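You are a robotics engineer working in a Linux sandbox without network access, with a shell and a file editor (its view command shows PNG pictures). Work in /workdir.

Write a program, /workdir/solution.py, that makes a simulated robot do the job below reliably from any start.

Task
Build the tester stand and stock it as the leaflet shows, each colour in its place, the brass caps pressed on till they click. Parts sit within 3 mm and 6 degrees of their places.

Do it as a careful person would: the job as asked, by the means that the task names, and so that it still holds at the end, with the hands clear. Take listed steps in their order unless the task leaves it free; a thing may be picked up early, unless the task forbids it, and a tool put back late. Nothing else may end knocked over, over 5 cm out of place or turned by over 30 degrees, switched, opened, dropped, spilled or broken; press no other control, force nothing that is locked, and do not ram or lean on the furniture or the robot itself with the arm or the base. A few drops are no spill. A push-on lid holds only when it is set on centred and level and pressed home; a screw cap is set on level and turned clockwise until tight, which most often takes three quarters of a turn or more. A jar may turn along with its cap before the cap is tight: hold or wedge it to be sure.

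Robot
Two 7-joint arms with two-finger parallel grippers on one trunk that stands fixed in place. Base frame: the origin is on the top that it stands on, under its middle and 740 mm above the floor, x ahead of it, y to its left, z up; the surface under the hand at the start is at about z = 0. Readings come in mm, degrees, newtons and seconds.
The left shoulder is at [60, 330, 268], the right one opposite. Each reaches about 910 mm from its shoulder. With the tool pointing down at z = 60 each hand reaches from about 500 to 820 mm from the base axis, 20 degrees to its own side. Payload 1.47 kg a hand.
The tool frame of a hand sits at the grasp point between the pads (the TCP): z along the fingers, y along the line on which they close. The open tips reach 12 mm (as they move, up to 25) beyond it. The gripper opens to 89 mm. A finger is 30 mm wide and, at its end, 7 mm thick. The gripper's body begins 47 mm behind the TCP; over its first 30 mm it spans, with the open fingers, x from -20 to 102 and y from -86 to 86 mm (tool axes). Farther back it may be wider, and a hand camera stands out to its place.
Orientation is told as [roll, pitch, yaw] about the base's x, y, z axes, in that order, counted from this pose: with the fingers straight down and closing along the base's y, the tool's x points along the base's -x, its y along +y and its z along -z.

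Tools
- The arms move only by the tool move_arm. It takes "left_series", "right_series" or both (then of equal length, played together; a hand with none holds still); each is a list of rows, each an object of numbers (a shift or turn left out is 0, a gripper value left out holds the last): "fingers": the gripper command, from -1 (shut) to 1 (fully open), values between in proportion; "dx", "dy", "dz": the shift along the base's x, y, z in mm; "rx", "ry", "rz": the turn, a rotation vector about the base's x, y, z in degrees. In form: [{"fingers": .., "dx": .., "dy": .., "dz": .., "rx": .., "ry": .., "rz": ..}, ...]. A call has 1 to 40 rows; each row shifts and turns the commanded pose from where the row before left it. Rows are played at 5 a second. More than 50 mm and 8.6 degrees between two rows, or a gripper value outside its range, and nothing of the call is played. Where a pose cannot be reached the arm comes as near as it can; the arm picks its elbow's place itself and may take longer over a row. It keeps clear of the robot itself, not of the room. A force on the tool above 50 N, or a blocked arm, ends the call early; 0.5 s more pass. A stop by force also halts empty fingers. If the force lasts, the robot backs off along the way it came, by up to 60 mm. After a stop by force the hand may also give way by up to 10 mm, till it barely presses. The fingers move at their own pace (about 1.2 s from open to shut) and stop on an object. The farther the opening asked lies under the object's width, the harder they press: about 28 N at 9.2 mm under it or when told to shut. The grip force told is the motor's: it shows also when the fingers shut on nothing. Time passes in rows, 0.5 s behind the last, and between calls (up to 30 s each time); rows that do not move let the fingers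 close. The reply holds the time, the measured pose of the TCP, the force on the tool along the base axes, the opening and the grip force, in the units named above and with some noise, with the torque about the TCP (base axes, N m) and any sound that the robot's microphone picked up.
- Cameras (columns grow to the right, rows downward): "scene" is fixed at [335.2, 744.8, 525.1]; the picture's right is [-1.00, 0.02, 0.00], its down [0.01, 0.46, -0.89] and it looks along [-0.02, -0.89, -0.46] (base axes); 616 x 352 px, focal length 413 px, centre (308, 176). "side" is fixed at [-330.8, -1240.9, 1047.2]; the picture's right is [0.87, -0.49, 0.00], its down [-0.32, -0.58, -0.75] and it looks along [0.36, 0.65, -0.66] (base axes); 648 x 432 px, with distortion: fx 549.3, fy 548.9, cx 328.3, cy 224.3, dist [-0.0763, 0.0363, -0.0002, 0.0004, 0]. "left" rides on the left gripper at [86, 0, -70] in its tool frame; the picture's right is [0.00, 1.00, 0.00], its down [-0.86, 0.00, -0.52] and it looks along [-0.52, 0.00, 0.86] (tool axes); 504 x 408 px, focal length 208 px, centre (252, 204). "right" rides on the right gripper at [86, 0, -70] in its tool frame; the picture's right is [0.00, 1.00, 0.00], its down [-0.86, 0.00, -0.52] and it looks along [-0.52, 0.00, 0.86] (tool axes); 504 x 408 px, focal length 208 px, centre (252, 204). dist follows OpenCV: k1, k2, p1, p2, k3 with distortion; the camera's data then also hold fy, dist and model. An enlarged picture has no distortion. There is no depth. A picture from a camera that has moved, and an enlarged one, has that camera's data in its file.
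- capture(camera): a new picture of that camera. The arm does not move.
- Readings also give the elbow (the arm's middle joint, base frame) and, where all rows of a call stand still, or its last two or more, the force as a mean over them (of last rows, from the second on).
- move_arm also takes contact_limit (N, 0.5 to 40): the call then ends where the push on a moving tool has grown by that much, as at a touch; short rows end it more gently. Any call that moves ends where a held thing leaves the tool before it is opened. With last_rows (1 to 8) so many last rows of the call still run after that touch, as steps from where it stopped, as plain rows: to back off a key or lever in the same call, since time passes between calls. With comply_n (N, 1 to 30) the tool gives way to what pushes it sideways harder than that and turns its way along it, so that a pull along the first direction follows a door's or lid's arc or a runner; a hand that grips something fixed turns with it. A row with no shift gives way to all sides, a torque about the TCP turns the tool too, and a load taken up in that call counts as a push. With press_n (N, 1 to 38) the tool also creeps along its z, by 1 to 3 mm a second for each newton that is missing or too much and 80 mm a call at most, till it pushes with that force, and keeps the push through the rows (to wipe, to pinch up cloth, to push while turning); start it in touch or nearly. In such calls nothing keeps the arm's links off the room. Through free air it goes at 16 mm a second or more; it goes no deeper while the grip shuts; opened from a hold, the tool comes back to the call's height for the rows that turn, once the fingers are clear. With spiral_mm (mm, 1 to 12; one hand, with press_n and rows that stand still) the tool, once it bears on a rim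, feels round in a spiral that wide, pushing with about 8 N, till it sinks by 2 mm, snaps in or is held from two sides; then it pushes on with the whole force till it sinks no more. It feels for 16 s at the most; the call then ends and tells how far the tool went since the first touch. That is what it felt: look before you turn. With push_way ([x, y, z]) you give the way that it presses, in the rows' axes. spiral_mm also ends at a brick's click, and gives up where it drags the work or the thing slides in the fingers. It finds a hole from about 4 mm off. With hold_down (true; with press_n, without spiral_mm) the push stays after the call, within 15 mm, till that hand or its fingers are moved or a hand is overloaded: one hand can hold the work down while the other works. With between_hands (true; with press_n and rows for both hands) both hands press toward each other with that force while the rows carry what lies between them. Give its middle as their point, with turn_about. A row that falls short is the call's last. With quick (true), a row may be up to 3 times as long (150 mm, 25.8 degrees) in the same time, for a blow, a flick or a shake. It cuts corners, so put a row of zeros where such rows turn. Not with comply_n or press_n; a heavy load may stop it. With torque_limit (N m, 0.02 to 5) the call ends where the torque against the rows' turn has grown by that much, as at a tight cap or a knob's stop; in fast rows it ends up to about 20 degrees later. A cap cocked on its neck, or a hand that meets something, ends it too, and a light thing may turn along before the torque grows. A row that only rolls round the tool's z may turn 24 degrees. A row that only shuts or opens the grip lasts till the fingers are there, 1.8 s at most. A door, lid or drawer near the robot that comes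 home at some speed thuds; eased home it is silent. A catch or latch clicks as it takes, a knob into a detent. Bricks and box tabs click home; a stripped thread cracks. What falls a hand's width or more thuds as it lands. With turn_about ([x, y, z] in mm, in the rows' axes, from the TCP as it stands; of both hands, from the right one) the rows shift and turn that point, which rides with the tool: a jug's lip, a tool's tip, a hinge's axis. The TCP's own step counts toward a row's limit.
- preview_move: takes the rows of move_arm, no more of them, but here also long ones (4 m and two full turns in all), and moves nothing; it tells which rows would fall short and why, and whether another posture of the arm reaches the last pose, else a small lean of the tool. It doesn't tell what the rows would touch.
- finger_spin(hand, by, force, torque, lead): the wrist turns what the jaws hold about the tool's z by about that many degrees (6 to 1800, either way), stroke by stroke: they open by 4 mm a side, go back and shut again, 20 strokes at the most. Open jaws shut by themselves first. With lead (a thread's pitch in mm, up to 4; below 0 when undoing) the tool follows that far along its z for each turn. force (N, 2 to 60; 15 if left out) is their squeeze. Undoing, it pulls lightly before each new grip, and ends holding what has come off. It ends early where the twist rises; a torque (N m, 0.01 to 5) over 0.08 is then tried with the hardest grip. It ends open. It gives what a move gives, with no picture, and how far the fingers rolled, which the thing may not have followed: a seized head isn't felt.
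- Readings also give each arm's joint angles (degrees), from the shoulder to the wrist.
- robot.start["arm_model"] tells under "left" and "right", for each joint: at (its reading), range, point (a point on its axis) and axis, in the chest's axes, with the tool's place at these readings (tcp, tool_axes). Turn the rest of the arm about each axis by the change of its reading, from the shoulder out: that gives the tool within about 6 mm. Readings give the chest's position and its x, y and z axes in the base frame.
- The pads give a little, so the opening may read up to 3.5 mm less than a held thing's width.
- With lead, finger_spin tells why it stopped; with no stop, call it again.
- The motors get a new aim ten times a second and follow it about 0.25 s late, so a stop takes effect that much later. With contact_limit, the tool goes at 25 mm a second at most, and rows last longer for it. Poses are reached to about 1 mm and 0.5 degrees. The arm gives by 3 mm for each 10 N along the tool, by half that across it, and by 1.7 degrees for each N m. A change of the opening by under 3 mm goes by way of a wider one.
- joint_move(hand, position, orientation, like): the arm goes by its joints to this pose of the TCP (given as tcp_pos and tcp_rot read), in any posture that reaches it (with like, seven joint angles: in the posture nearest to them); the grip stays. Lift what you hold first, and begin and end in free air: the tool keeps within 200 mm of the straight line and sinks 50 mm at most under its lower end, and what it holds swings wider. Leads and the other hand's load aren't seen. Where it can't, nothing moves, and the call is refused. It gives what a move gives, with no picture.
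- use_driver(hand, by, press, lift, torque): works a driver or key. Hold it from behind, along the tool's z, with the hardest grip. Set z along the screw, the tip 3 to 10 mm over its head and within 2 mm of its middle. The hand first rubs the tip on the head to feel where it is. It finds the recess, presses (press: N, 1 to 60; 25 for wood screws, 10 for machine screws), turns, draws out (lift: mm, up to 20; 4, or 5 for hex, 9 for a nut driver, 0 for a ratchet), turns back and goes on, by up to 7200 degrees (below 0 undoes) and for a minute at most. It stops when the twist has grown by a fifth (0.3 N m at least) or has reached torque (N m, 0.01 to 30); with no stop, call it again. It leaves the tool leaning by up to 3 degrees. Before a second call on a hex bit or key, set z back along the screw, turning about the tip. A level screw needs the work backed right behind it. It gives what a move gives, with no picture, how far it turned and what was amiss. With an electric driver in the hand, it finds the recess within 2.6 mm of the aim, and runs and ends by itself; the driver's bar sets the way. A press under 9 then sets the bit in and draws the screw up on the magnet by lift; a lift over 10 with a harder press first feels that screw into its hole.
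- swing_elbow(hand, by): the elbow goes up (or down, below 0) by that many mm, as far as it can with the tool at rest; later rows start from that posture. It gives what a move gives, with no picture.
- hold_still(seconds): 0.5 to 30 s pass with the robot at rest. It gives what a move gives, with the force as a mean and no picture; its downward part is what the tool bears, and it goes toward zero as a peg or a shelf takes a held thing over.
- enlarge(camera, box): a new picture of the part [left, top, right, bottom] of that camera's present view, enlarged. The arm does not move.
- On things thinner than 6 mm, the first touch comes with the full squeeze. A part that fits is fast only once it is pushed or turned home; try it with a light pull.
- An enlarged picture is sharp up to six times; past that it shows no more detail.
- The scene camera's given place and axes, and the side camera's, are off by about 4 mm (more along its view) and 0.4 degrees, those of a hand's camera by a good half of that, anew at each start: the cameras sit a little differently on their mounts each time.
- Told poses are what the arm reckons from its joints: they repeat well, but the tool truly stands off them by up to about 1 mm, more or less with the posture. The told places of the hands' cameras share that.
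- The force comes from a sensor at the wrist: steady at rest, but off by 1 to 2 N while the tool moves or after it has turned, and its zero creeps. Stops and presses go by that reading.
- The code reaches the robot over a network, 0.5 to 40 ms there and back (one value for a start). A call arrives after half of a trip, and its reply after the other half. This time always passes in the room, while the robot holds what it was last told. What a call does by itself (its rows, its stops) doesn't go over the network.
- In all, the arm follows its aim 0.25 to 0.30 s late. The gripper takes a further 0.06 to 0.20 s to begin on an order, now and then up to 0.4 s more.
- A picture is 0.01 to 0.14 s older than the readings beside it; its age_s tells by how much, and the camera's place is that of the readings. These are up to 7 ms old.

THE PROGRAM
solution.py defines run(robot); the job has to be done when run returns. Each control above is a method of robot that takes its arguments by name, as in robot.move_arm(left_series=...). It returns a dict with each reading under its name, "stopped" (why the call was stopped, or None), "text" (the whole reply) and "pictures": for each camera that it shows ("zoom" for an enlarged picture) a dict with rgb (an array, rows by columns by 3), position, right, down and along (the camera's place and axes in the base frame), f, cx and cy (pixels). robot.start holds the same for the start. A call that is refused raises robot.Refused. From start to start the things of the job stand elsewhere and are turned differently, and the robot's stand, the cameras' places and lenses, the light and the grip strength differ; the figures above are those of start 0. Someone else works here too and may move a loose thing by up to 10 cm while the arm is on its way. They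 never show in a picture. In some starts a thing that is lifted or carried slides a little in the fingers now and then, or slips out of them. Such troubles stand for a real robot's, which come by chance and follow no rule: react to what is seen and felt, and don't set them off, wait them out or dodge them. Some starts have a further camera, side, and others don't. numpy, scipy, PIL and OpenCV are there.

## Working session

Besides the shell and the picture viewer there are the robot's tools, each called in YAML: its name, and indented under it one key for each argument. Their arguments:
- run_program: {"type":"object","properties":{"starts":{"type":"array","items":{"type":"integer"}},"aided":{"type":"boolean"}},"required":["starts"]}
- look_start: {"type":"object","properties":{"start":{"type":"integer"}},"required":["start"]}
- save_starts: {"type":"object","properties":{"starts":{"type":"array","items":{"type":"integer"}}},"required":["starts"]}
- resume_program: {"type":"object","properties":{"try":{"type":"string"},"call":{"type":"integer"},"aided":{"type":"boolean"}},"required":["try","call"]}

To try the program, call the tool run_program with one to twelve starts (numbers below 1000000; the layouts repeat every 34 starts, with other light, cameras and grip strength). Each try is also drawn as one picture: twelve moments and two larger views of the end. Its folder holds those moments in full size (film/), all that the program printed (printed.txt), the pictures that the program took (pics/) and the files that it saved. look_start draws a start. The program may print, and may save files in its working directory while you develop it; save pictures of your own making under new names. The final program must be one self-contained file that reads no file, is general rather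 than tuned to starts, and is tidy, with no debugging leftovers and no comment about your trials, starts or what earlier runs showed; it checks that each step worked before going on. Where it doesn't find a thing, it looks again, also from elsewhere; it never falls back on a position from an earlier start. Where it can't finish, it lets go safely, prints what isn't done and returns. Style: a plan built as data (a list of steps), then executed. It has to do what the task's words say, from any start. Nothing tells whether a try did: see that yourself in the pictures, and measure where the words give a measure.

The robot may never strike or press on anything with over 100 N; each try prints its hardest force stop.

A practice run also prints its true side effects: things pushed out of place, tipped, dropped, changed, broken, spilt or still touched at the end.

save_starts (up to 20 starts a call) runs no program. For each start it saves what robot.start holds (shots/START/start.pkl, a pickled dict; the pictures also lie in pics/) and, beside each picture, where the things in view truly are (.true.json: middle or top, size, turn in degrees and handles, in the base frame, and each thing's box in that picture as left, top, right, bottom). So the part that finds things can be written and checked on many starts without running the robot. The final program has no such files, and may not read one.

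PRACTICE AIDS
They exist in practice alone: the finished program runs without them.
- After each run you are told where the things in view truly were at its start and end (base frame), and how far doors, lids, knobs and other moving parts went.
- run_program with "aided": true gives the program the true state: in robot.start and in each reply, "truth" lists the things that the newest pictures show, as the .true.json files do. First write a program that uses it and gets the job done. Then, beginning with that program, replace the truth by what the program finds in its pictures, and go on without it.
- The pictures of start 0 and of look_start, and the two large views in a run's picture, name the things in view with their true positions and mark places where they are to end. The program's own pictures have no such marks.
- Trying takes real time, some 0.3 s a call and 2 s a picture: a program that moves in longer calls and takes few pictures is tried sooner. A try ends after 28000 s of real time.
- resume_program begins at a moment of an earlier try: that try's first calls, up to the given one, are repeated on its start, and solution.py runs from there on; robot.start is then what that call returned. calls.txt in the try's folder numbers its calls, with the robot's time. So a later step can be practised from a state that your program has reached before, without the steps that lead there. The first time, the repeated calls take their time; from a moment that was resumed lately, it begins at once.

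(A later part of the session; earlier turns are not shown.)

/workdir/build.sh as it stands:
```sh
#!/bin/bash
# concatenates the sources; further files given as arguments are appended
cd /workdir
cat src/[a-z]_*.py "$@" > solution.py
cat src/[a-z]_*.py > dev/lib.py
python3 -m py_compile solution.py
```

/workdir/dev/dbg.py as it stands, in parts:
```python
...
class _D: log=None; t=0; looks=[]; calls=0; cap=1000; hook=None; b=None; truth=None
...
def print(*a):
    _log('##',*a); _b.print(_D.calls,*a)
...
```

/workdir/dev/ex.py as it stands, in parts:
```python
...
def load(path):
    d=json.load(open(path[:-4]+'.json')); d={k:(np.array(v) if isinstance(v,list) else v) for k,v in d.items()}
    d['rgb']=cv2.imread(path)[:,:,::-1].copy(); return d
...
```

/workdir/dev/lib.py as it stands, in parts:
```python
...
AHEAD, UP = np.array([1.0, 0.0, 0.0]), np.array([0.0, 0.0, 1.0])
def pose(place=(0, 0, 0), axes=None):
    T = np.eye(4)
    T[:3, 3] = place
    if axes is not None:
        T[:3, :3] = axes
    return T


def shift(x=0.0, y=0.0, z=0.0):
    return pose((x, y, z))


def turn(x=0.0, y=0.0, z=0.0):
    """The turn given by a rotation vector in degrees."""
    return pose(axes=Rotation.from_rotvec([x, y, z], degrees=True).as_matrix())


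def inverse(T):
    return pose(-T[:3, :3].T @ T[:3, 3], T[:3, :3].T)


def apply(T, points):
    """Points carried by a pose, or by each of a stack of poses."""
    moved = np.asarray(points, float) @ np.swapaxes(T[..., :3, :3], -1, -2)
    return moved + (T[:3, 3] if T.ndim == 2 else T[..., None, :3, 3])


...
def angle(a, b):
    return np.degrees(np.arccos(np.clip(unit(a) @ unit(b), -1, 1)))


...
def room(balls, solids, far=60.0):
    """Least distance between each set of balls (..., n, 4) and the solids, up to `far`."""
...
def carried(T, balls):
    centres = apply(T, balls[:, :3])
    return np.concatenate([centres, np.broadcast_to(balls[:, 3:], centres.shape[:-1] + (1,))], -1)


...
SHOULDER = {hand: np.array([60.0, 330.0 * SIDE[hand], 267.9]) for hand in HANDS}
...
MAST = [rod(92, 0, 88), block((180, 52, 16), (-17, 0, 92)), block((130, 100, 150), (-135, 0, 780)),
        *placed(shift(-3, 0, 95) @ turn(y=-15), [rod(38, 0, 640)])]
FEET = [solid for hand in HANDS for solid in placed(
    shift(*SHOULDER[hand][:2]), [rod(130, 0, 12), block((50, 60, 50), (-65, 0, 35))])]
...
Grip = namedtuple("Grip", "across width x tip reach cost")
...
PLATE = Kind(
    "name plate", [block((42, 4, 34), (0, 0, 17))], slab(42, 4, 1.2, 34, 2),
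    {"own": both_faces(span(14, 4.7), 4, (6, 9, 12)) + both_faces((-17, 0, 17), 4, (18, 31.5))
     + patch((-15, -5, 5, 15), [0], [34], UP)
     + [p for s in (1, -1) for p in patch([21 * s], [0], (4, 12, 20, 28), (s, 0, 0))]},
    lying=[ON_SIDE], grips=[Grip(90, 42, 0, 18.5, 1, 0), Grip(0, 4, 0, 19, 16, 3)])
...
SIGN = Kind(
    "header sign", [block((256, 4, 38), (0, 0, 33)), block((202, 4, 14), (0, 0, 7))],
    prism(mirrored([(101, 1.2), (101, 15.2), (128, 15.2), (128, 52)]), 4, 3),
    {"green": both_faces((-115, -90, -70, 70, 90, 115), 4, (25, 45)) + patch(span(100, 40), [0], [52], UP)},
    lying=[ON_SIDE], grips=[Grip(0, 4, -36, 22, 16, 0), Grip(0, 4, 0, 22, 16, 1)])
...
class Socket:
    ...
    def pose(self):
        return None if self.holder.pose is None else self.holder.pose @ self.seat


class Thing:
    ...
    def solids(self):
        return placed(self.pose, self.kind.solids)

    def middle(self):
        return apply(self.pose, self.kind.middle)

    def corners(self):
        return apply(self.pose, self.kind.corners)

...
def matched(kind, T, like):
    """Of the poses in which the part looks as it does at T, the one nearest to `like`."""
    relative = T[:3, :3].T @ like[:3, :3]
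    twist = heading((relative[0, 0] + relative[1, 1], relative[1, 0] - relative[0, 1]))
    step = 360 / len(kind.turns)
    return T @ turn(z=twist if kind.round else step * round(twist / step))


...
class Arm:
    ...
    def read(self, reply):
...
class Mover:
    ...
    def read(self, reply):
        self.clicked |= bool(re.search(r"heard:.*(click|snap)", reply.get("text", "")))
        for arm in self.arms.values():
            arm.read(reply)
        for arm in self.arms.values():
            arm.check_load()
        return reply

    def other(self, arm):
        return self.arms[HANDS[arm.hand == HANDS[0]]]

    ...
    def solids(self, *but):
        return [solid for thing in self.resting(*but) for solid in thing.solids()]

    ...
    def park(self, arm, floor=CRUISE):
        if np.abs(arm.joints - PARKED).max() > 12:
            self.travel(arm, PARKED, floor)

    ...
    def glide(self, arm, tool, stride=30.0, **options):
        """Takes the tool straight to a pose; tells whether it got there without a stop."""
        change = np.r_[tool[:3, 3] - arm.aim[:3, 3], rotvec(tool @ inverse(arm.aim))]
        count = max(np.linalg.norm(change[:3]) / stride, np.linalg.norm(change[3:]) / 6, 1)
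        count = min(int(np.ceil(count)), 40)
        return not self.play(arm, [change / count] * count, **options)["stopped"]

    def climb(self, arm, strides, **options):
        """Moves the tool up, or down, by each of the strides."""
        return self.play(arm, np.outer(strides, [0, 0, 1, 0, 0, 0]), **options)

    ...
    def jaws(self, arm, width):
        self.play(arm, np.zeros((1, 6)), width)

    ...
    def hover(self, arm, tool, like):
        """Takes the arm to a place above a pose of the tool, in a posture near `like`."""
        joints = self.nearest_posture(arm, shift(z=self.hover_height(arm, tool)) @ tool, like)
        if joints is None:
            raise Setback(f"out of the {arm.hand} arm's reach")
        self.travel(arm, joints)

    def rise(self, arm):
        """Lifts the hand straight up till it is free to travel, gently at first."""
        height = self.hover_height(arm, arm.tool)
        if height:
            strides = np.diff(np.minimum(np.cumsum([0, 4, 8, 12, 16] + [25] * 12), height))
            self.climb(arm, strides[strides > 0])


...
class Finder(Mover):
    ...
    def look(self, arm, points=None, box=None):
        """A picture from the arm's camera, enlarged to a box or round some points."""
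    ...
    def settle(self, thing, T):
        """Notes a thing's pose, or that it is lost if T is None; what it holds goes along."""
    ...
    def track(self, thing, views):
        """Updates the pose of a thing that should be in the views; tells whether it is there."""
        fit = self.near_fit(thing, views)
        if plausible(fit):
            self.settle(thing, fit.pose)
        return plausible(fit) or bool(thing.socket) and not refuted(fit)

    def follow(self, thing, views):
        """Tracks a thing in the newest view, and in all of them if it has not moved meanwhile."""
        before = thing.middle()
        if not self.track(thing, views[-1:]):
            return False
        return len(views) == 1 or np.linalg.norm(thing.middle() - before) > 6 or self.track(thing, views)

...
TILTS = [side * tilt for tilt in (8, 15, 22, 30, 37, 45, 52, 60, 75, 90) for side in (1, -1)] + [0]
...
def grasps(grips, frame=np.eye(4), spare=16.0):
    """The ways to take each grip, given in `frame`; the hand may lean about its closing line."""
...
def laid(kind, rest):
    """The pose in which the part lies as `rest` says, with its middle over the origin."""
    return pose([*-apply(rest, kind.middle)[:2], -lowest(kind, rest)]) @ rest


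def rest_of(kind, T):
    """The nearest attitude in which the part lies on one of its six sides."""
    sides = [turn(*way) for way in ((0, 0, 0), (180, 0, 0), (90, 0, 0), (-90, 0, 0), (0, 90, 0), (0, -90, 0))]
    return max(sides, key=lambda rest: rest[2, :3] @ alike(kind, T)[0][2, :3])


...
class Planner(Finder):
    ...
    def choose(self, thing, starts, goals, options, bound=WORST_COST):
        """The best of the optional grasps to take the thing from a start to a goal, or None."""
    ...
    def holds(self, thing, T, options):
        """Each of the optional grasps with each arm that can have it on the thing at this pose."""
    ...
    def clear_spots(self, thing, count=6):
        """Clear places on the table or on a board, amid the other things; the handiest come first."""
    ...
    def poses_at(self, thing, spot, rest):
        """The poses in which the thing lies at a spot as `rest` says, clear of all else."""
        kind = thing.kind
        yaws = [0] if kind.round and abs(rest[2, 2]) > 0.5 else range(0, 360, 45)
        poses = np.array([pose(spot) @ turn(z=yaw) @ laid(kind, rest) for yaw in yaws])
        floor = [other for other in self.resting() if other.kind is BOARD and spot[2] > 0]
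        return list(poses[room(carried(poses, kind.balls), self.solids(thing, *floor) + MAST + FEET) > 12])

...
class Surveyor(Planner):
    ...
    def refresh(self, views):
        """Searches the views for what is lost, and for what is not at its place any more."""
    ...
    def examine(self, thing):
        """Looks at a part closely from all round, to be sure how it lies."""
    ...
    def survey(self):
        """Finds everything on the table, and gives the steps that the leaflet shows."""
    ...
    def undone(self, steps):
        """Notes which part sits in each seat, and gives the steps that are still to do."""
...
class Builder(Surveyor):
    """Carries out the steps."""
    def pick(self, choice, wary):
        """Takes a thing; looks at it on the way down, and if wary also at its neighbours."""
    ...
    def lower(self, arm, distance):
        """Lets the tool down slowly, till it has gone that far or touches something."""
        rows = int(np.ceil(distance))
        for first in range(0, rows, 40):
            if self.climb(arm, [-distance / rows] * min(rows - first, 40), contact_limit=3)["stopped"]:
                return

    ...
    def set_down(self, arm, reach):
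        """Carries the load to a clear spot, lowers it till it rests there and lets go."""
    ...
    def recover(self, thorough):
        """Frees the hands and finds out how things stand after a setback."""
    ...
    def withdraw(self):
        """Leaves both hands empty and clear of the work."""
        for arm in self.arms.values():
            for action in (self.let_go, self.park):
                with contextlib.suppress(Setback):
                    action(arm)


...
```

```bash
cd /workdir && sed -n 2178,2192p runs/025_start7/log.txt | cut -c1-220;  sed -n 1264,1277p runs/025_start2/log.txt | cut -c1-220; cd dev; python3 replay.py 025_start7 1034 1036 1039 025_start2 685 687 690
```

```text
1032 1812   fit brass cap [1026, 1028, 1030, 1032] 62/51 n45 STILL [ 0.1 -0.2 -0.2 -0.   0.  -0.3] 
1032 1812 EXAMINED header sign ([347.0, -386.0, 27.0], 92)
1032 1812 PICK header sign [ 347. -386.   27.] tilt 91 right 2.4 w52 lean 0 to [359. -16. 477.] tilt 40
1033 1818   swing r [-11, -22, 2, 155, -1, 44, -12] [ 391. -383.  141.] dq 1
1034 1818   fit header sign [1034] 66/85 n186 STILL [-0.3 -0.   1.1  0.1 -0.2  0.1] 
1034 1818   fit header sign [1034] 80/86 n184 LOOSE [-0.1 -0.2  3.2  2.5 -1.1  0.1] 
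1035 1821   play r 3 [ -0.6  -1.2 -63.8   2.5  -1.1   0.1] w62.1 F [ 0.  -0.1  0.3] err [-0.2 -0.  -0.1 -0.1 -0.1 -0.1] moved [ -1.3  -1.3 -63.8] 
1036 1821   fit header sign [1036] 79/80 n138 STILL [-0.3 -0.2 -0.5 -0.   0.3 -0. ] 
1036 1821   fit header sign [1036] 83/80 n138 LOOSE [-0.4 -0.4 -0.3  3.   1.2  0.2] 
1036 1821   fit header sign [1034, 1036] 76/89 n324 STILL [ 0.   0.2  0.4 -0.1  0.1 -0. ] 
1036 1821   fit header sign [1034, 1036] 78/87 n324 LOOSE [ 0.2  0.3 -0.5 -2.9 -0.9 -0.3] 
1037 1824   play r 8 [ -0.   -0.1 -23.    0.    0.3  -0. ] w62.1 F [ 0.2 -0.2 -0.2] err [ 0.3  0.1 -0.3 -0.2  0.1 -0.1] moved [  0.5   0.  -23.2] 
1038 1825   play r 1 [0. 0. 0. 0. 0. 0.] w0.0 F [-0.1 -0.1  0. ] err [0. 0. 0. 0. 0. 0.] moved [ 1.1 -0.4  3. ] stopped in row 1 (right hand): the held thing left the tool; the commanded pose is now the measured one
1038 1825 ## header sign at +0 mm: the jaws missed the header sign
1039 1826   play r 1 [0. 0. 0. 0. 0. 0.] w8.1 F [-0.2  0.1  0.8] err [ 0.1 -0.1  0.3  0.  -0.1  0. ] moved [ 0.1 -0.1  0.3] 
 683 1134 EXAMINED header sign ([369.0, -352.0, 27.0], 91)
 683 1134 PICK header sign [ 369. -352.   27.] tilt 91 right 2.4 w52 lean 0 to [345.  35. 480.] tilt 59
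 684 1140   swing r [-10, -19, 7, 152, 2, 42, -8] [ 412. -349.  142.] dq 1
 685 1140   fit header sign [685] 65/89 n186 STILL [-0.2 -0.2  0.9  0.1 -0.4  0.1] 
 685 1140   fit header sign [685] 78/89 n184 LOOSE [-0.2 -0.2  2.7  2.6 -1.3  0.3] 
 686 1143   play r 3 [ -0.8  -1.2 -64.3   2.6  -1.3   0.3] w62.0 F [ 0.2 -0.1  0.1] err [-0.1  0.4  0.4  0.1 -0.  -0.3] moved [ -0.9  -1.3 -64.3] 
 687 1143   fit header sign [687] 80/85 n141 STILL [-0.2 -0.3 -0.6 -0.   0.4 -0.1] 
 687 1143   fit header sign [687] 85/84 n141 LOOSE [-0.3 -0.5 -0.2  3.2  1.5  0.3] 
 687 1143   fit header sign [685, 687] 75/90 n328 STILL [-0.   0.2  0.3 -0.1  0.1 -0. ] 
 687 1143   fit header sign [685, 687] 77/91 n316 LOOSE [-0.   0.4  0.7 -4.8  0.3 -0.4] 
 688 1146   play r 8 [  0.5   0.5 -23.   -1.6   1.8  -0.1] w62.0 F [-0.2  0.2 -0.5] err [ 0.7  0.4  0.2 -0.1  0.1  0. ] moved [  1.3   0.5 -23.2] 
 689 1148   play r 1 [0. 0. 0. 0. 0. 0.] w0.0 F [-0.4 -0.4  3.1] err [ 1.1  0.3  1.8 -0.  -0.2  0. ] moved [ 0.4 -0.1  1.6] 
 689 1148 ## header sign at +0 mm: the jaws missed the header sign
 690 1149   play r 1 [0. 0. 0. 0. 0. 0.] w7.5 F [-0.2  0.5  4.2] err [0. 0. 0. 0. 0. 0.] moved [0.1 0.3 0.4] Traceback (most recent call last):
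  File "/workdir/dev/replay.py", line 39, in <module>
    n=int(a); f=R.finder(R.after(n)); l=R.L[n]; l2=R.L[R.after(n)]
                         ~~~~~~~^^^
  File "/workdir/dev/replay.py", line 23, in after
    ks=sorted(s.L); i=ks.index(n)
                      ~~~~~~~~^^^
ValueError: 1039 is not in list
```

View /workdir/m.png

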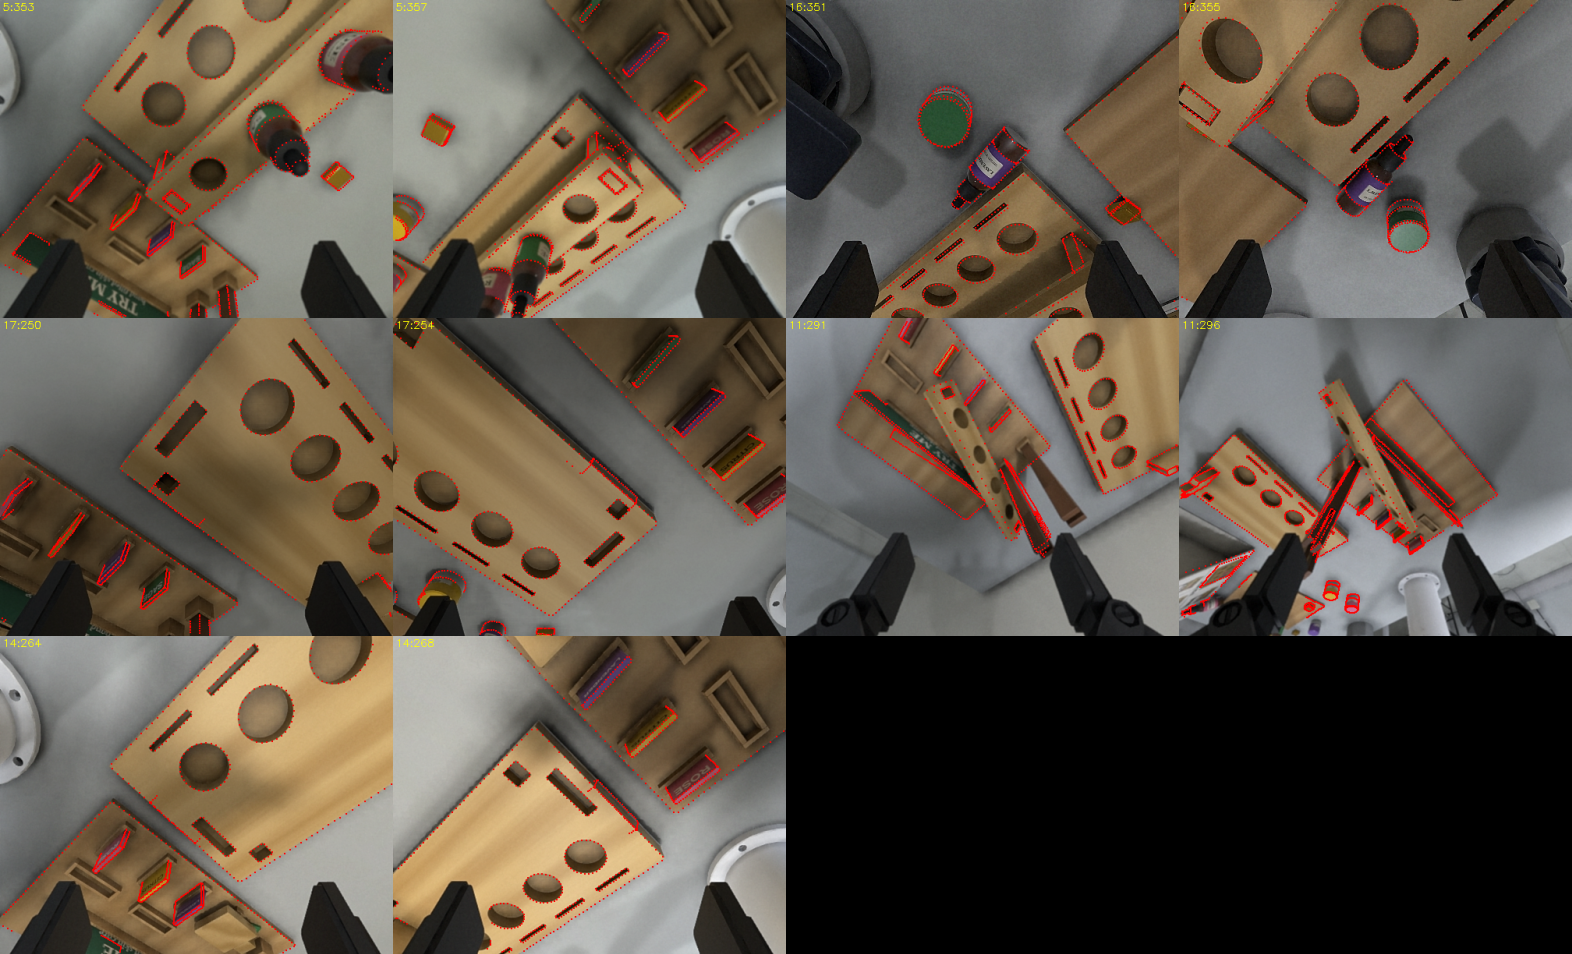

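```bash
cd /workdir/dev; python3 replay.py 025_start7 1034 1036 1040 025_start2 685 687 691
```

```text
Traceback (most recent call last):
  File "/workdir/dev/replay.py", line 39, in <module>
    n=int(a); f=R.finder(R.after(n)); l=R.L[n]; l2=R.L[R.after(n)]
                         ~~~~~~~^^^
  File "/workdir/dev/replay.py", line 23, in after
    ks=sorted(s.L); i=ks.index(n)
                      ~~~~~~~~^^^
ValueError: 1040 is not in list
```

View /workdir/m.png

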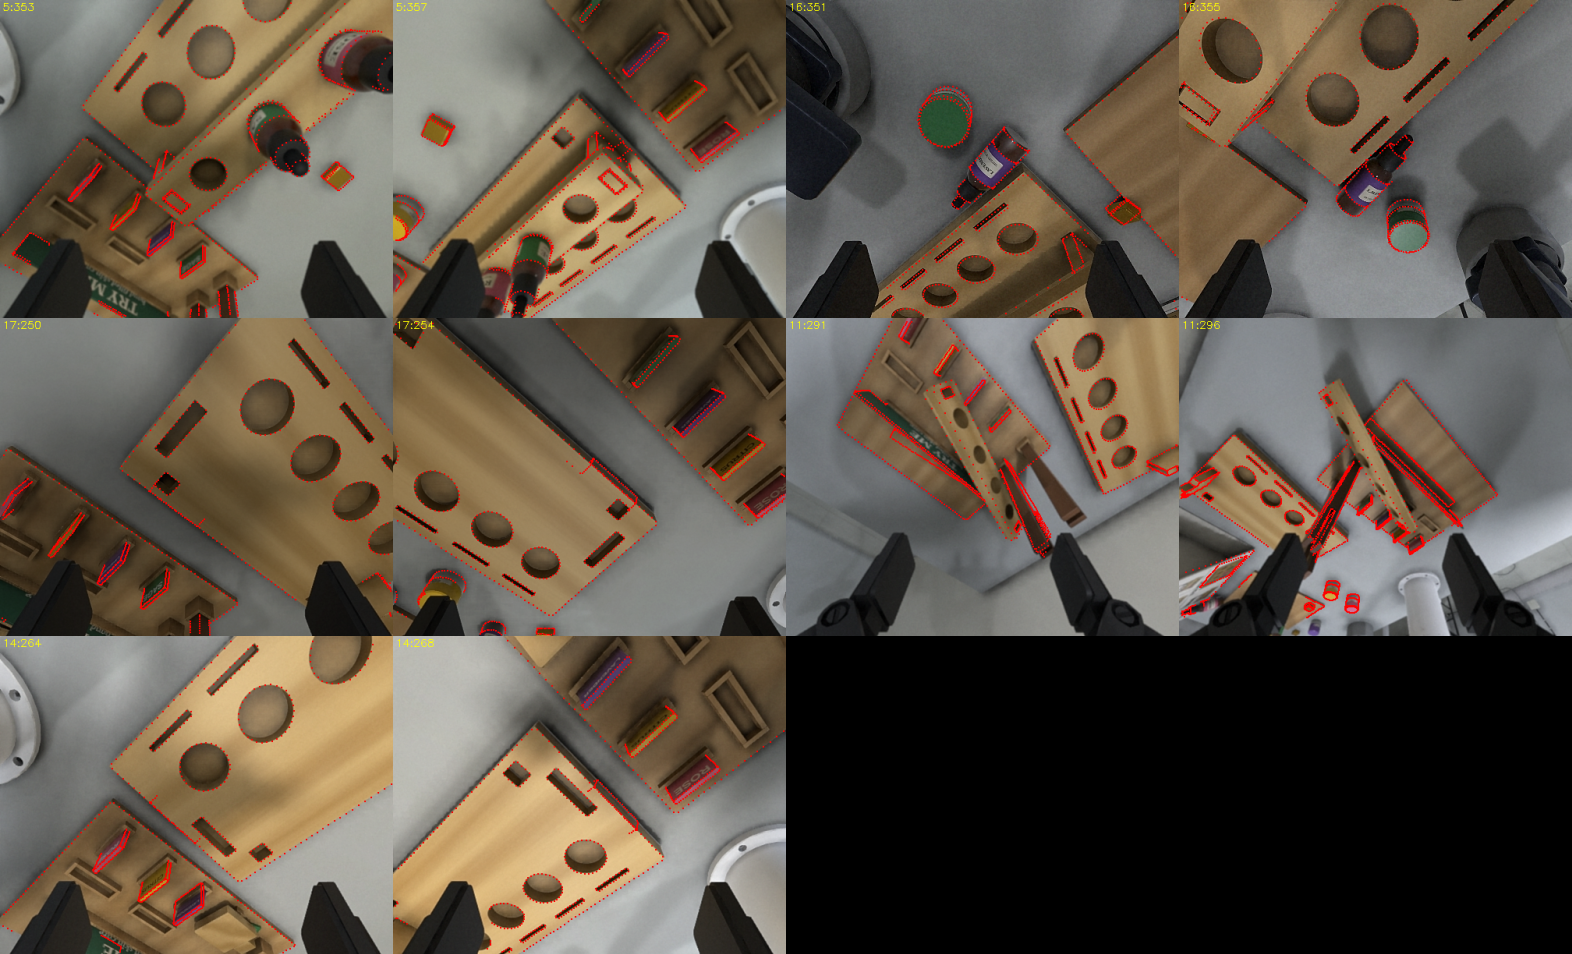

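```bash
cd /workdir/dev; sed -i 's/n=int(a); f=R.finder/n=min(k for k in R.L if k>=int(a)); f=R.finder/' replay.py; python3 replay.py 025_start7 1034 1036 1040 025_start2 685 687 691 && echo ok; grep -h "sign" ../runs/025_start7/*.txt | grep -v "fit\|##\|PICK\|EXAM\|search" | head -5 | cut -c1-300; python3 - <<E
import pickle
L=pickle.load(open('/workdir/runs/025_start7/looks.pkl','rb'))
for l in L:
    if 1030<l['n']<1052:
        print(l['n'],[ (t['centre'],t.get('tilt'),t.get('size')) for t in l['truth'] if 'sign' in t['name']])
E
```

```text
ok
1000 1754 DROP header sign [ 354. -408.  175.]
1002 header sign at +0 mm: the header sign slipped out of the fingers
1038 header sign at +0 mm: the jaws missed the header sign
1056 header sign at +0 mm: the jaws missed the header sign
1096 header sign at +0 mm: the jaws missed the header sign
1032 [([346.0, -386.0, 27.0], 90, [256.0, 4.0, 52.0])]
1034 [([346.0, -386.0, 27.0], 90, [256.0, 4.0, 52.0])]
1036 [([346.0, -386.0, 27.0], 90, [256.0, 4.0, 52.0])]
1042 [([344.0, -380.0, 27.0], 90, [256.0, 4.0, 52.0])]
1044 [([344.0, -380.0, 27.0], 90, [256.0, 4.0, 52.0])]
1046 [([344.0, -380.0, 27.0], 90, [256.0, 4.0, 52.0])]
1048 [([344.0, -380.0, 27.0], 90, [256.0, 4.0, 52.0])]
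1050 [([344.0, -380.0, 27.0], 90, [256.0, 4.0, 52.0])]
```

View /workdir/m.png

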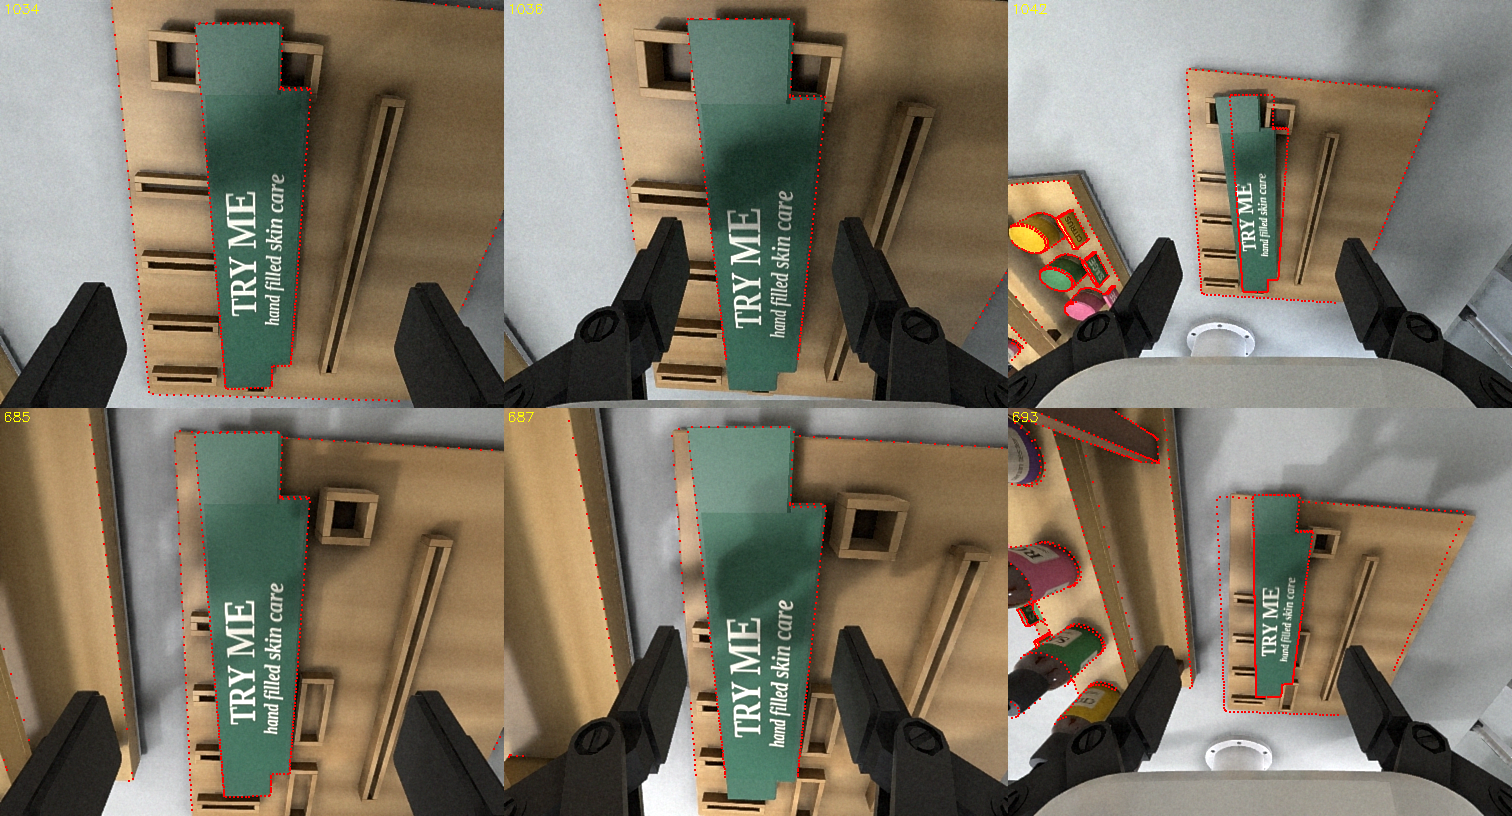

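```bash
cd /workdir; for f in runs/02[2-5]_*/log.txt; do awk -v f=$f '/PICK/{p=""; if (($0~/sign|plate/) && $0!~/\] tilt [0-9] (left|right)/) {p=$0; k=0}} p!="" && /play .* 1 \[0\. 0\. 0\. 0\. 0\. 0\.\]/ && k==0 {k=1; w=$0} p!="" && (/##/||/SINK/||/HANDED/||(/swing/&&k==1)) {sub(/.*\] w/,"w",w); print substr(f,6,11), substr(p,1,105), "|", substr(w,1,28), "|", (($0~/##/)?substr($0,length($0)-40):"ok"); p=""}' $f; done | cut -c1-220
```

```text
025_start0/  732 1220 PICK green name plate [ 438. -415.   16.] tilt 90 right 6.8 w34 lean -8 to [ 400. -110.    2.]  | w0.0 F [-0.1  0.1 -0.1] err  |  mm: the jaws missed the green name plate
025_start0/  901 1530 PICK green name plate [ 441. -421.   16.] tilt 105 right 10.0 w34 lean 8 to [340.  50.  11.] ti | w0.0 F [-0.1  0.1 -0.1] err  |  the green name plate is not where it was
025_start2/  683 1134 PICK header sign [ 369. -352.   27.] tilt 91 right 2.4 w52 lean 0 to [345.  35. 480.] tilt 59 | w0.0 F [-0.4 -0.4  3.1] err  | at +0 mm: the jaws missed the header sign
025_start2/  701 1166 PICK header sign [ 371. -372.   27.] tilt 89 right 2.9 w52 lean 37 to [443.  32. 434.] tilt 54 | w0.0 F [0.8 2.  3.9] err [ 0 | at +0 mm: the jaws missed the header sign
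025_start2/  735 1235 PICK header sign [ 372. -398.   27.] tilt 89 right 2.9 w52 lean 0 to [472. 134. 467.] tilt 33 | w0.0 F [ 0.3 -0.2  4.4] err  | at +0 mm: the jaws missed the header sign
025_start2/  753 1268 PICK header sign [ 372. -418.   27.] tilt 87 right 2.9 w52 lean 0 to [ 448. -122.  415.] tilt 3 | w0.0 F [ 0.4 -0.5  1.7] err  | at +0 mm: the jaws missed the header sign
025_start2/  772 1299 PICK header sign [ 372. -422.   23.] tilt 92 right 3.1 w52 lean -8 to [ 315. -143.  433.] tilt  | w0.0 F [ 0.1 -0.2  5. ] err  | at +0 mm: the jaws missed the header sign
025_start2/  812 1373 PICK header sign [ 370. -430.   23.] tilt 92 right 2.6 w52 lean 0 to [333.  -7. 428.] tilt 33 | w0.0 F [-0.4  0.1  4. ] err  | at +0 mm: the jaws missed the header sign
025_start2/  831 1406 PICK header sign [ 367. -442.   23.] tilt 93 right 3.6 w52 lean -8 to [319. -49. 397.] tilt 21 | w0.0 F [-1.2 -2.3  3. ] err  | at +0 mm: the jaws missed the header sign
025_start2/  849 1439 PICK header sign [ 369. -430.   23.] tilt 93 right 2.6 w52 lean 0 to [460. -95. 409.] tilt 55 | w0.0 F [-0.5  0.3  4.9] err  | at +0 mm: the jaws missed the header sign
025_start2/  884 1502 PICK header sign [ 374. -421.   23.] tilt 92 right 4.4 w52 lean 0 to [323. 104. 475.] tilt 57 | w0.0 F [-1.1 -0.1  5.4] err  | at +0 mm: the jaws missed the header sign
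025_start7/ 1032 1812 PICK header sign [ 347. -386.   27.] tilt 91 right 2.4 w52 lean 0 to [359. -16. 477.] tilt 40 | w0.0 F [-0.1 -0.1  0. ] err  | at +0 mm: the jaws missed the header sign
025_start7/ 1050 1842 PICK header sign [ 345. -380.   27.] tilt 91 right 2.8 w52 lean 29 to [317.  -2. 394.] tilt 54 | w0.0 F [ 0.4  0.  -0.3] err  | at +0 mm: the jaws missed the header sign
025_start7/ 1090 1921 PICK header sign [ 345. -373.   27.] tilt 91 right 2.8 w52 lean 29 to [438. -80. 396.] tilt 79 | w0.0 F [-1.3  0.4  4.6] err  | at +0 mm: the jaws missed the header sign
025_start7/ 1108 1958 PICK header sign [ 345. -373.   27.] tilt 91 right 2.5 w52 lean 0 to [442. 123. 462.] tilt 40 | w0.0 F [-0.7 -0.7  6.1] err  | at +0 mm: the jaws missed the header sign
025_start7/ 1126 1989 PICK header sign [ 349. -383.   26.] tilt 78 right 3.3 w52 lean 0 to [ 378. -110.  450.] tilt 6 | w0.0 F [-0.5 -2.8  8.6] err  | at +0 mm: the jaws missed the header sign
025_start7/ 1163 2061 PICK header sign [ 352. -396.   25.] tilt 77 right 2.9 w52 lean -8 to [314. -90. 408.] tilt 53 | w4.3 F [-0.1 -0.2  1.9] err  | at +0 mm: the jaws missed the header sign
025_start7/ 1180 2095 PICK header sign [ 355. -402.   25.] tilt 78 right 3.4 w52 lean -8 to [393. 117. 395.] tilt 54 | w0.0 F [-0.1  0.   0. ] err  | at +0 mm: the jaws missed the header sign
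025_start7/ 1198 2131 PICK header sign [ 350. -394.   25.] tilt 82 right 3.0 w52 lean -8 to [427.  65. 446.] tilt 76 | w0.0 F [ 0.2 -0.4  0.3] err  | at +0 mm: the jaws missed the header sign
025_start7/ 1236 2202 PICK header sign [ 353. -404.   25.] tilt 78 right 3.2 w52 lean 44 to [363.  69. 434.] tilt 51 | w0.0 F [0.1 0.2 0.3] err [0. | at +0 mm: the jaws missed the header sign
```

```bash
cd /workdir; cat > dev/exp4.py <<'E'

def _trial(b,thing,across,tip,under,touch=False,tilt=0):
    lying = laid(thing.kind, rest_of(thing.kind, thing.pose))
    size = np.ptp(apply(lying, thing.kind.corners), axis=0)
    k=int(across==90)
    g=[Grip(across,size[1-k],0,2.0,min(size[k]/2-1.5,14),0)]
    opts=[x for x,t in zip(grasps(g,inverse(lying),10.0),TILTS) if t==tilt]
    ch=min(b.holds(thing,thing.pose,opts),key=lambda c:c.cost,default=None)
    if not ch: print('no hold',thing,across); return
    arm,grasp=ch.arm,ch.grasp
    b.park(b.other(arm)); b.hover(arm,ch.pick.part@inverse(grasp.hold),ch.pick.joints)
    views=[]
    for h in (22,6):
        views.append(b.look(arm,thing.corners())); b.follow(thing,views)
        part=matched(thing.kind,thing.pose,ch.pick.part); tool=part@inverse(grasp.hold)
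        b.glide(arm,shift(z=h)@tool,30,width=grasp.opening if not touch else grasp.width+5,contact_limit=8)
    tr=[t for t in _D.truth if thing.kind.name.split()[-1] in t['name'] and np.linalg.norm(np.array(t['centre'])-thing.middle())<15]
    if touch:
        b.lower(arm,12); z0=arm.tool[2,3]-tool[2,3]; f0=arm.force[2]; b.glide(arm,shift(z=tip)@arm.tool)
    else:
        z0=f0=0; b.glide(arm,shift(z=tip-2)@tool,3)
    z1=arm.tool[2,3]-tool[2,3]+2
    b.jaws(arm,max(grasp.width-under,0)); w,s,f=arm.width,arm.squeeze,arm.force[2]
    w2=w3=0
    if w>grasp.width-8:
        b.climb(arm,[2,4,8,10]); w2=arm.width
        b.jaws(arm,0); w3=arm.width
        b.climb(arm,[10,-10,10,-10]); w4=arm.width
        b.look(arm,thing.corners()); up=[t['centre'][2] for t in _D.truth if tr and t['name']==tr[0]['name']]
        b.lower(arm,22)
    else: w4=0; up=None
    print('TRIAL',thing,'w%g'%grasp.width,'tip',tip,'under',under,'touch',touch,'tilt',tilt,'| z %.1f z0 %.1f f0 %.1f tipz %.1f | w %.1f sq %.0f F %.1f | %.1f %.1f %.1f'%(thing.middle()[2],z0,f0,z1,w,s,f,w2,w3,w4),up)
    b.jaws(arm,grasp.width+12); b.rise(arm)
    v=[b.look(arm),b.look(arm,thing.corners())]
    if not b.track(thing,v): b.settle(thing,None); b.refresh(v)
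def _run(robot):
    b=Builder(robot); steps=b.survey(); b.undone(steps)
    for kind in (PLATE,SIGN):
        thing=[t for t in b.parts if t.kind is kind][0]
        for spot in b.clear_spots(thing):
            goals=b.poses_at(thing,spot,turn(x=90) if kind is PLATE else turn(x=35))
            ch=goals and b.choose(thing,[thing.pose],goals,grasps(kind.grips))
            if kind is SIGN:
                goals=[T for T in b.poses_at(thing,spot,np.eye(4)) if room(carried((T@turn(x=90))[None],kind.balls),b.solids(thing,b.board)).min()>15]
                ch=goals and b.choose(thing,[thing.pose],[shift(z=6)@T@turn(x=30) for T in goals],grasps(kind.grips))
            if ch: break
        if not ch: print('no spot',kind.name); continue
        b.pick(ch,False)
        try:
            if kind is SIGN:
                arm=ch.arm; b.hover(arm,ch.place.part@inverse(arm.hold),ch.place.joints); b.glide(arm,ch.place.part@inverse(arm.hold),contact_limit=4)
                arm.load=None; b.jaws(arm,70); b.rise(arm); b.examine(thing)
            else: b.set_down(ch.arm,ch.place)
        except Setback as e: print(e); b.recover(False)
        print(thing,thing.middle(),angle(thing.pose[:3,2],UP))
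        for across in ((0,90) if kind is PLATE else (0,)):
            for tip,under,touch,tilt in ((1.5,90,False,0),(0.5,90,False,0),(-0.5,90,False,0),(1.5,4,False,0),(1.0,90,True,0),(2.0,90,True,0),(0.5,90,False,22),(0.5,90,False,45)):
                try: _trial(b,thing,across,tip,under,touch,tilt)
                except Setback as e: print(e); b.recover(False)
    b.withdraw()
E
./build.sh dev/dbg.py dev/exp4.py
```

```text
(no output)
```

run_program:
  starts: [0,3]
  aided: true

```text
start 0: the program ran to its end; ended at 109 s after 44 calls; force stops 0; side effects: none; picture: runs/026_start0/film.png
truly, at the start (base frame, mm): tester stand base middle [292.0, -267.0, 13.0], turned -7.0 degrees; shelf cheek middle [235.0, -494.0, 49.0], turned -91.0 degrees; forked post middle [455.0, -499.0, 120.0], turned -91.0 degrees; shelf cheek middle [320.0, -496.0, 49.0], turned -91.0 degrees; forked post middle [456.0, -444.0, 120.0], turned -91.0 degrees; bottle shelf middle [274.0, -683.0, 16.0], turned 28.0 degrees; header sign middle [339.0, -551.0, 35.0], turned -1.0 degrees; purple serum tester middle [267.0, 249.0, 48.0], turned 44.0 degrees; purple cream tester middle [311.0, -96.0, 20.0], turned 43.0 degrees; purple name plate middle [331.0, -438.0, 26.0], turned -91.0 degrees; pink serum tester middle [337.0, 105.0, 57.0], turned -32.0 degrees; pink cream tester middle [261.0, -15.0, 29.0], turned -43.0 degrees; pink name plate middle [221.0, -435.0, 26.0], turned -91.0 degrees; green serum tester middle [442.0, -114.0, 48.0], turned 42.0 degrees; green cream tester middle [405.0, 253.0, 20.0], turned 35.0 degrees; green name plate middle [386.0, -439.0, 26.0], turned -91.0 degrees
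truly, at the end (base frame, mm): tester stand base middle [292.0, -267.0, 13.0], turned -7.0 degrees; shelf cheek middle [235.0, -494.0, 49.0], turned -91.0 degrees; forked post middle [455.0, -499.0, 120.0], turned -91.0 degrees; shelf cheek middle [320.0, -496.0, 49.0], turned -91.0 degrees; forked post middle [456.0, -444.0, 120.0], turned -91.0 degrees; bottle shelf middle [274.0, -683.0, 16.0], turned 28.0 degrees; header sign middle [339.0, -551.0, 35.0], turned -1.0 degrees; purple serum tester middle [267.0, 249.0, 48.0], turned 44.0 degrees; purple cream tester middle [311.0, -96.0, 20.0], turned 43.0 degrees; purple name plate middle [331.0, -438.0, 26.0], turned -91.0 degrees; pink serum tester middle [337.0, 105.0, 57.0], turned -32.0 degrees; pink cream tester middle [261.0, -15.0, 29.0], turned -43.0 degrees; pink name plate middle [221.0, -435.0, 26.0], turned -91.0 degrees; green serum tester middle [442.0, -114.0, 48.0], turned 42.0 degrees; green cream tester middle [405.0, 253.0, 20.0], turned 35.0 degrees; green name plate middle [386.0, -439.0, 26.0], turned -91.0 degrees
42 no spot name plate
42 no spot header sign

start 3: the program ran to its end; ended at 110 s after 45 calls; force stops 0; side effects: none; picture: runs/026_start3/film.png
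truly, at the start (base frame, mm): tester stand base middle [222.0, -107.0, 13.0], turned -95.0 degrees; shelf cheek middle [211.0, -392.0, 49.0], turned -94.0 degrees; forked post middle [430.0, -407.0, 120.0], turned -94.0 degrees; shelf cheek middle [296.0, -398.0, 49.0], turned -94.0 degrees; forked post middle [434.0, -352.0, 120.0], turned -94.0 degrees; bottle shelf middle [215.0, -515.0, 19.0], turned -5.0 degrees; header sign middle [312.0, -454.0, 35.0], turned -4.0 degrees; purple serum tester middle [155.0, 196.0, 57.0], turned 149.0 degrees; purple cream tester middle [34.0, 167.0, 20.0], turned -25.0 degrees; purple name plate middle [310.0, -340.0, 26.0], turned -94.0 degrees; pink serum tester middle [418.0, 354.0, 15.0], turned -179.0 degrees; pink cream tester middle [377.0, -111.0, 20.0], turned -4.0 degrees; pink name plate middle [200.0, -333.0, 26.0], turned -94.0 degrees; green serum tester middle [438.0, -185.0, 48.0], turned 104.0 degrees; green cream tester middle [243.0, 174.0, 29.0], turned 143.0 degrees; green name plate middle [365.0, -344.0, 26.0], turned -94.0 degrees
truly, at the end (base frame, mm): tester stand base middle [222.0, -107.0, 13.0], turned -95.0 degrees; shelf cheek middle [211.0, -392.0, 49.0], turned -94.0 degrees; forked post middle [430.0, -407.0, 120.0], turned -94.0 degrees; shelf cheek middle [296.0, -398.0, 49.0], turned -94.0 degrees; forked post middle [434.0, -352.0, 120.0], turned -94.0 degrees; bottle shelf middle [215.0, -515.0, 19.0], turned -5.0 degrees; header sign middle [312.0, -454.0, 35.0], turned -4.0 degrees; purple serum tester middle [155.0, 196.0, 57.0], turned 149.0 degrees; purple cream tester middle [34.0, 167.0, 20.0], turned -25.0 degrees; purple name plate middle [310.0, -340.0, 26.0], turned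 -94.0 degrees; pink serum tester middle [418.0, 354.0, 15.0], turned -179.0 degrees; pink cream tester middle [377.0, -111.0, 20.0], turned -4.0 degrees; pink name plate middle [200.0, -333.0, 26.0], turned -94.0 degrees; green serum tester middle [438.0, -185.0, 48.0], turned 104.0 degrees; green cream tester middle [243.0, 174.0, 29.0], turned 143.0 degrees; green name plate middle [365.0, -344.0, 26.0], turned -94.0 degrees
43 no spot name plate
43 no spot header sign
```

```bash
cd /workdir; python3 - <<'E'
s=open('dev/exp4.py').read()
a=s.index("        for spot in b.clear_spots(thing):"); z=s.index("        print(thing,thing.middle(),angle")
s=s[:a]+'''        cands=np.array([shift(x,y,0)@turn(z=yaw) for x in range(200,560,25) for y in range(-600,500,25) for yaw in (0,45,90,135)])
        flat=cands@turn(x=90)
        r=room(carried(flat,kind.balls),b.solids(thing)+MAST+FEET,90.0)-np.abs(np.min([np.linalg.norm((cands[:,:3,3]-at)[:,:2],axis=1) for at in SHOULDER.values()],0)-400)/10
        for T in cands[np.argsort(-r)[:40]]:
            goal=shift(z=8)@T@turn(x=35)
            ch=b.choose(thing,[thing.pose],[shift(z=20)@T],grasps(kind.grips),4)
            if ch: break
        if not ch: print('no spot',kind.name); continue
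        b.pick(ch,False)
        arm=ch.arm; b.hover(arm,ch.place.part@inverse(arm.hold),ch.place.joints)
        b.glide(arm,matched(kind,goal,ch.place.part)@inverse(arm.hold),contact_limit=4)
        arm.load=None; b.jaws(arm,75); b.rise(arm); b.examine(thing)
'''+s[z:]
open('dev/exp4.py','w').write(s)
E
./build.sh dev/dbg.py dev/exp4.py
```

```text
(no output)
```

run_program:
  starts: [0,3]
  aided: true

```text
start 0: the program ran to its end; ended at 166 s after 67 calls; force stops 0; side effects: tester sign on the floor; picture: runs/027_start0/film.png
truly, at the start (base frame, mm): tester stand base middle [292.0, -267.0, 13.0], turned -7.0 degrees; shelf cheek middle [235.0, -494.0, 49.0], turned -91.0 degrees; forked post middle [455.0, -499.0, 120.0], turned -91.0 degrees; shelf cheek middle [320.0, -496.0, 49.0], turned -91.0 degrees; forked post middle [456.0, -444.0, 120.0], turned -91.0 degrees; bottle shelf middle [274.0, -683.0, 16.0], turned 28.0 degrees; header sign middle [339.0, -551.0, 35.0], turned -1.0 degrees; purple serum tester middle [267.0, 249.0, 48.0], turned 44.0 degrees; purple cream tester middle [311.0, -96.0, 20.0], turned 43.0 degrees; purple name plate middle [331.0, -438.0, 26.0], turned -91.0 degrees; pink serum tester middle [337.0, 105.0, 57.0], turned -32.0 degrees; pink cream tester middle [261.0, -15.0, 29.0], turned -43.0 degrees; pink name plate middle [221.0, -435.0, 26.0], turned -91.0 degrees; green serum tester middle [442.0, -114.0, 48.0], turned 42.0 degrees; green cream tester middle [405.0, 253.0, 20.0], turned 35.0 degrees; green name plate middle [386.0, -439.0, 26.0], turned -91.0 degrees
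truly, at the end (base frame, mm): tester stand base middle [292.0, -267.0, 13.0], turned -7.0 degrees; shelf cheek middle [235.0, -494.0, 49.0], turned -91.0 degrees; forked post middle [455.0, -499.0, 120.0], turned -91.0 degrees; shelf cheek middle [320.0, -496.0, 49.0], turned -91.0 degrees; forked post middle [456.0, -444.0, 120.0], turned -91.0 degrees; bottle shelf middle [274.0, -683.0, 16.0], turned 28.0 degrees; header sign middle [145.0, -46.0, -738.0], turned 116.0 degrees; purple serum tester middle [267.0, 249.0, 48.0], turned 44.0 degrees; purple cream tester middle [311.0, -96.0, 20.0], turned 43.0 degrees; purple name plate middle [331.0, -438.0, 26.0], turned -91.0 degrees; pink serum tester middle [337.0, 105.0, 57.0], turned -32.0 degrees; pink cream tester middle [261.0, -15.0, 29.0], turned -43.0 degrees; pink name plate middle [221.0, -435.0, 26.0], turned -91.0 degrees; green serum tester middle [442.0, -114.0, 48.0], turned 42.0 degrees; green cream tester middle [405.0, 253.0, 20.0], turned 35.0 degrees; green name plate middle [386.0, -439.0, 26.0], turned -91.0 degrees
42 no spot name plate
 line 580, in middle
    return apply(self.pose, self.kind.middle)
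  File "solution.py", line 45, in apply
    moved = np.asarray(points, float) @ np.swapaxes(T[..., :3, :3], -1, -2)
                                                    ~^^^^^^^^^^^^^
TypeError: 'NoneType' object is not subscriptable

start 3: the program ran to its end; ended at 106 s after 44 calls; force stops 1, the hardest at 50 N; side effects: none; picture: runs/027_start3/film.png
truly, at the start (base frame, mm): tester stand base middle [222.0, -107.0, 13.0], turned -95.0 degrees; shelf cheek middle [211.0, -392.0, 49.0], turned -94.0 degrees; forked post middle [430.0, -407.0, 120.0], turned -94.0 degrees; shelf cheek middle [296.0, -398.0, 49.0], turned -94.0 degrees; forked post middle [434.0, -352.0, 120.0], turned -94.0 degrees; bottle shelf middle [215.0, -515.0, 19.0], turned -5.0 degrees; header sign middle [312.0, -454.0, 35.0], turned -4.0 degrees; purple serum tester middle [155.0, 196.0, 57.0], turned 149.0 degrees; purple cream tester middle [34.0, 167.0, 20.0], turned -25.0 degrees; purple name plate middle [310.0, -340.0, 26.0], turned -94.0 degrees; pink serum tester middle [418.0, 354.0, 15.0], turned -179.0 degrees; pink cream tester middle [377.0, -111.0, 20.0], turned -4.0 degrees; pink name plate middle [200.0, -333.0, 26.0], turned -94.0 degrees; green serum tester middle [438.0, -185.0, 48.0], turned 104.0 degrees; green cream tester middle [243.0, 174.0, 29.0], turned 143.0 degrees; green name plate middle [365.0, -344.0, 26.0], turned -94.0 degrees
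truly, at the end (base frame, mm): tester stand base middle [222.0, -107.0, 13.0], turned -95.0 degrees; shelf cheek middle [211.0, -392.0, 49.0], turned -94.0 degrees; forked post middle [430.0, -407.0, 120.0], turned -94.0 degrees; shelf cheek middle [296.0, -398.0, 49.0], turned -94.0 degrees; forked post middle [434.0, -352.0, 120.0], turned -94.0 degrees; bottle shelf middle [215.0, -515.0, 19.0], turned -5.0 degrees; header sign middle [312.0, -454.0, 35.0], turned -4.0 degrees; purple serum tester middle [155.0, 196.0, 57.0], turned 149.0 degrees; purple cream tester middle [34.0, 167.0, 20.0], turned -25.0 degrees; purple name plate middle [310.0, -340.0, 26.0], turned -94.0 degrees; pink serum tester middle [418.0, 354.0, 15.0], turned -179.0 degrees; pink cream tester middle [377.0, -111.0, 20.0], turned -4.0 degrees; pink name plate middle [200.0, -333.0, 26.0], turned -94.0 degrees; green serum tester middle [438.0, -185.0, 48.0], turned 104.0 degrees; green cream tester middle [243.0, 174.0, 29.0], turned 143.0 degrees; green name plate middle [365.0, -344.0, 26.0], turned -94.0 degrees
,**k)
  File "solution.py", line 1115, in swing
    if self.joint_move(arm, tool, joints):
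       ~~~~~~~~~~~~~~~^^^^^^^^^^^^^^^^^^^
  File "solution.py", line 1109, in joint_move
    raise Setback(f"the {arm.hand} arm was stopped on its way")
<run_path>.Setback: the left arm was stopped on its way
```

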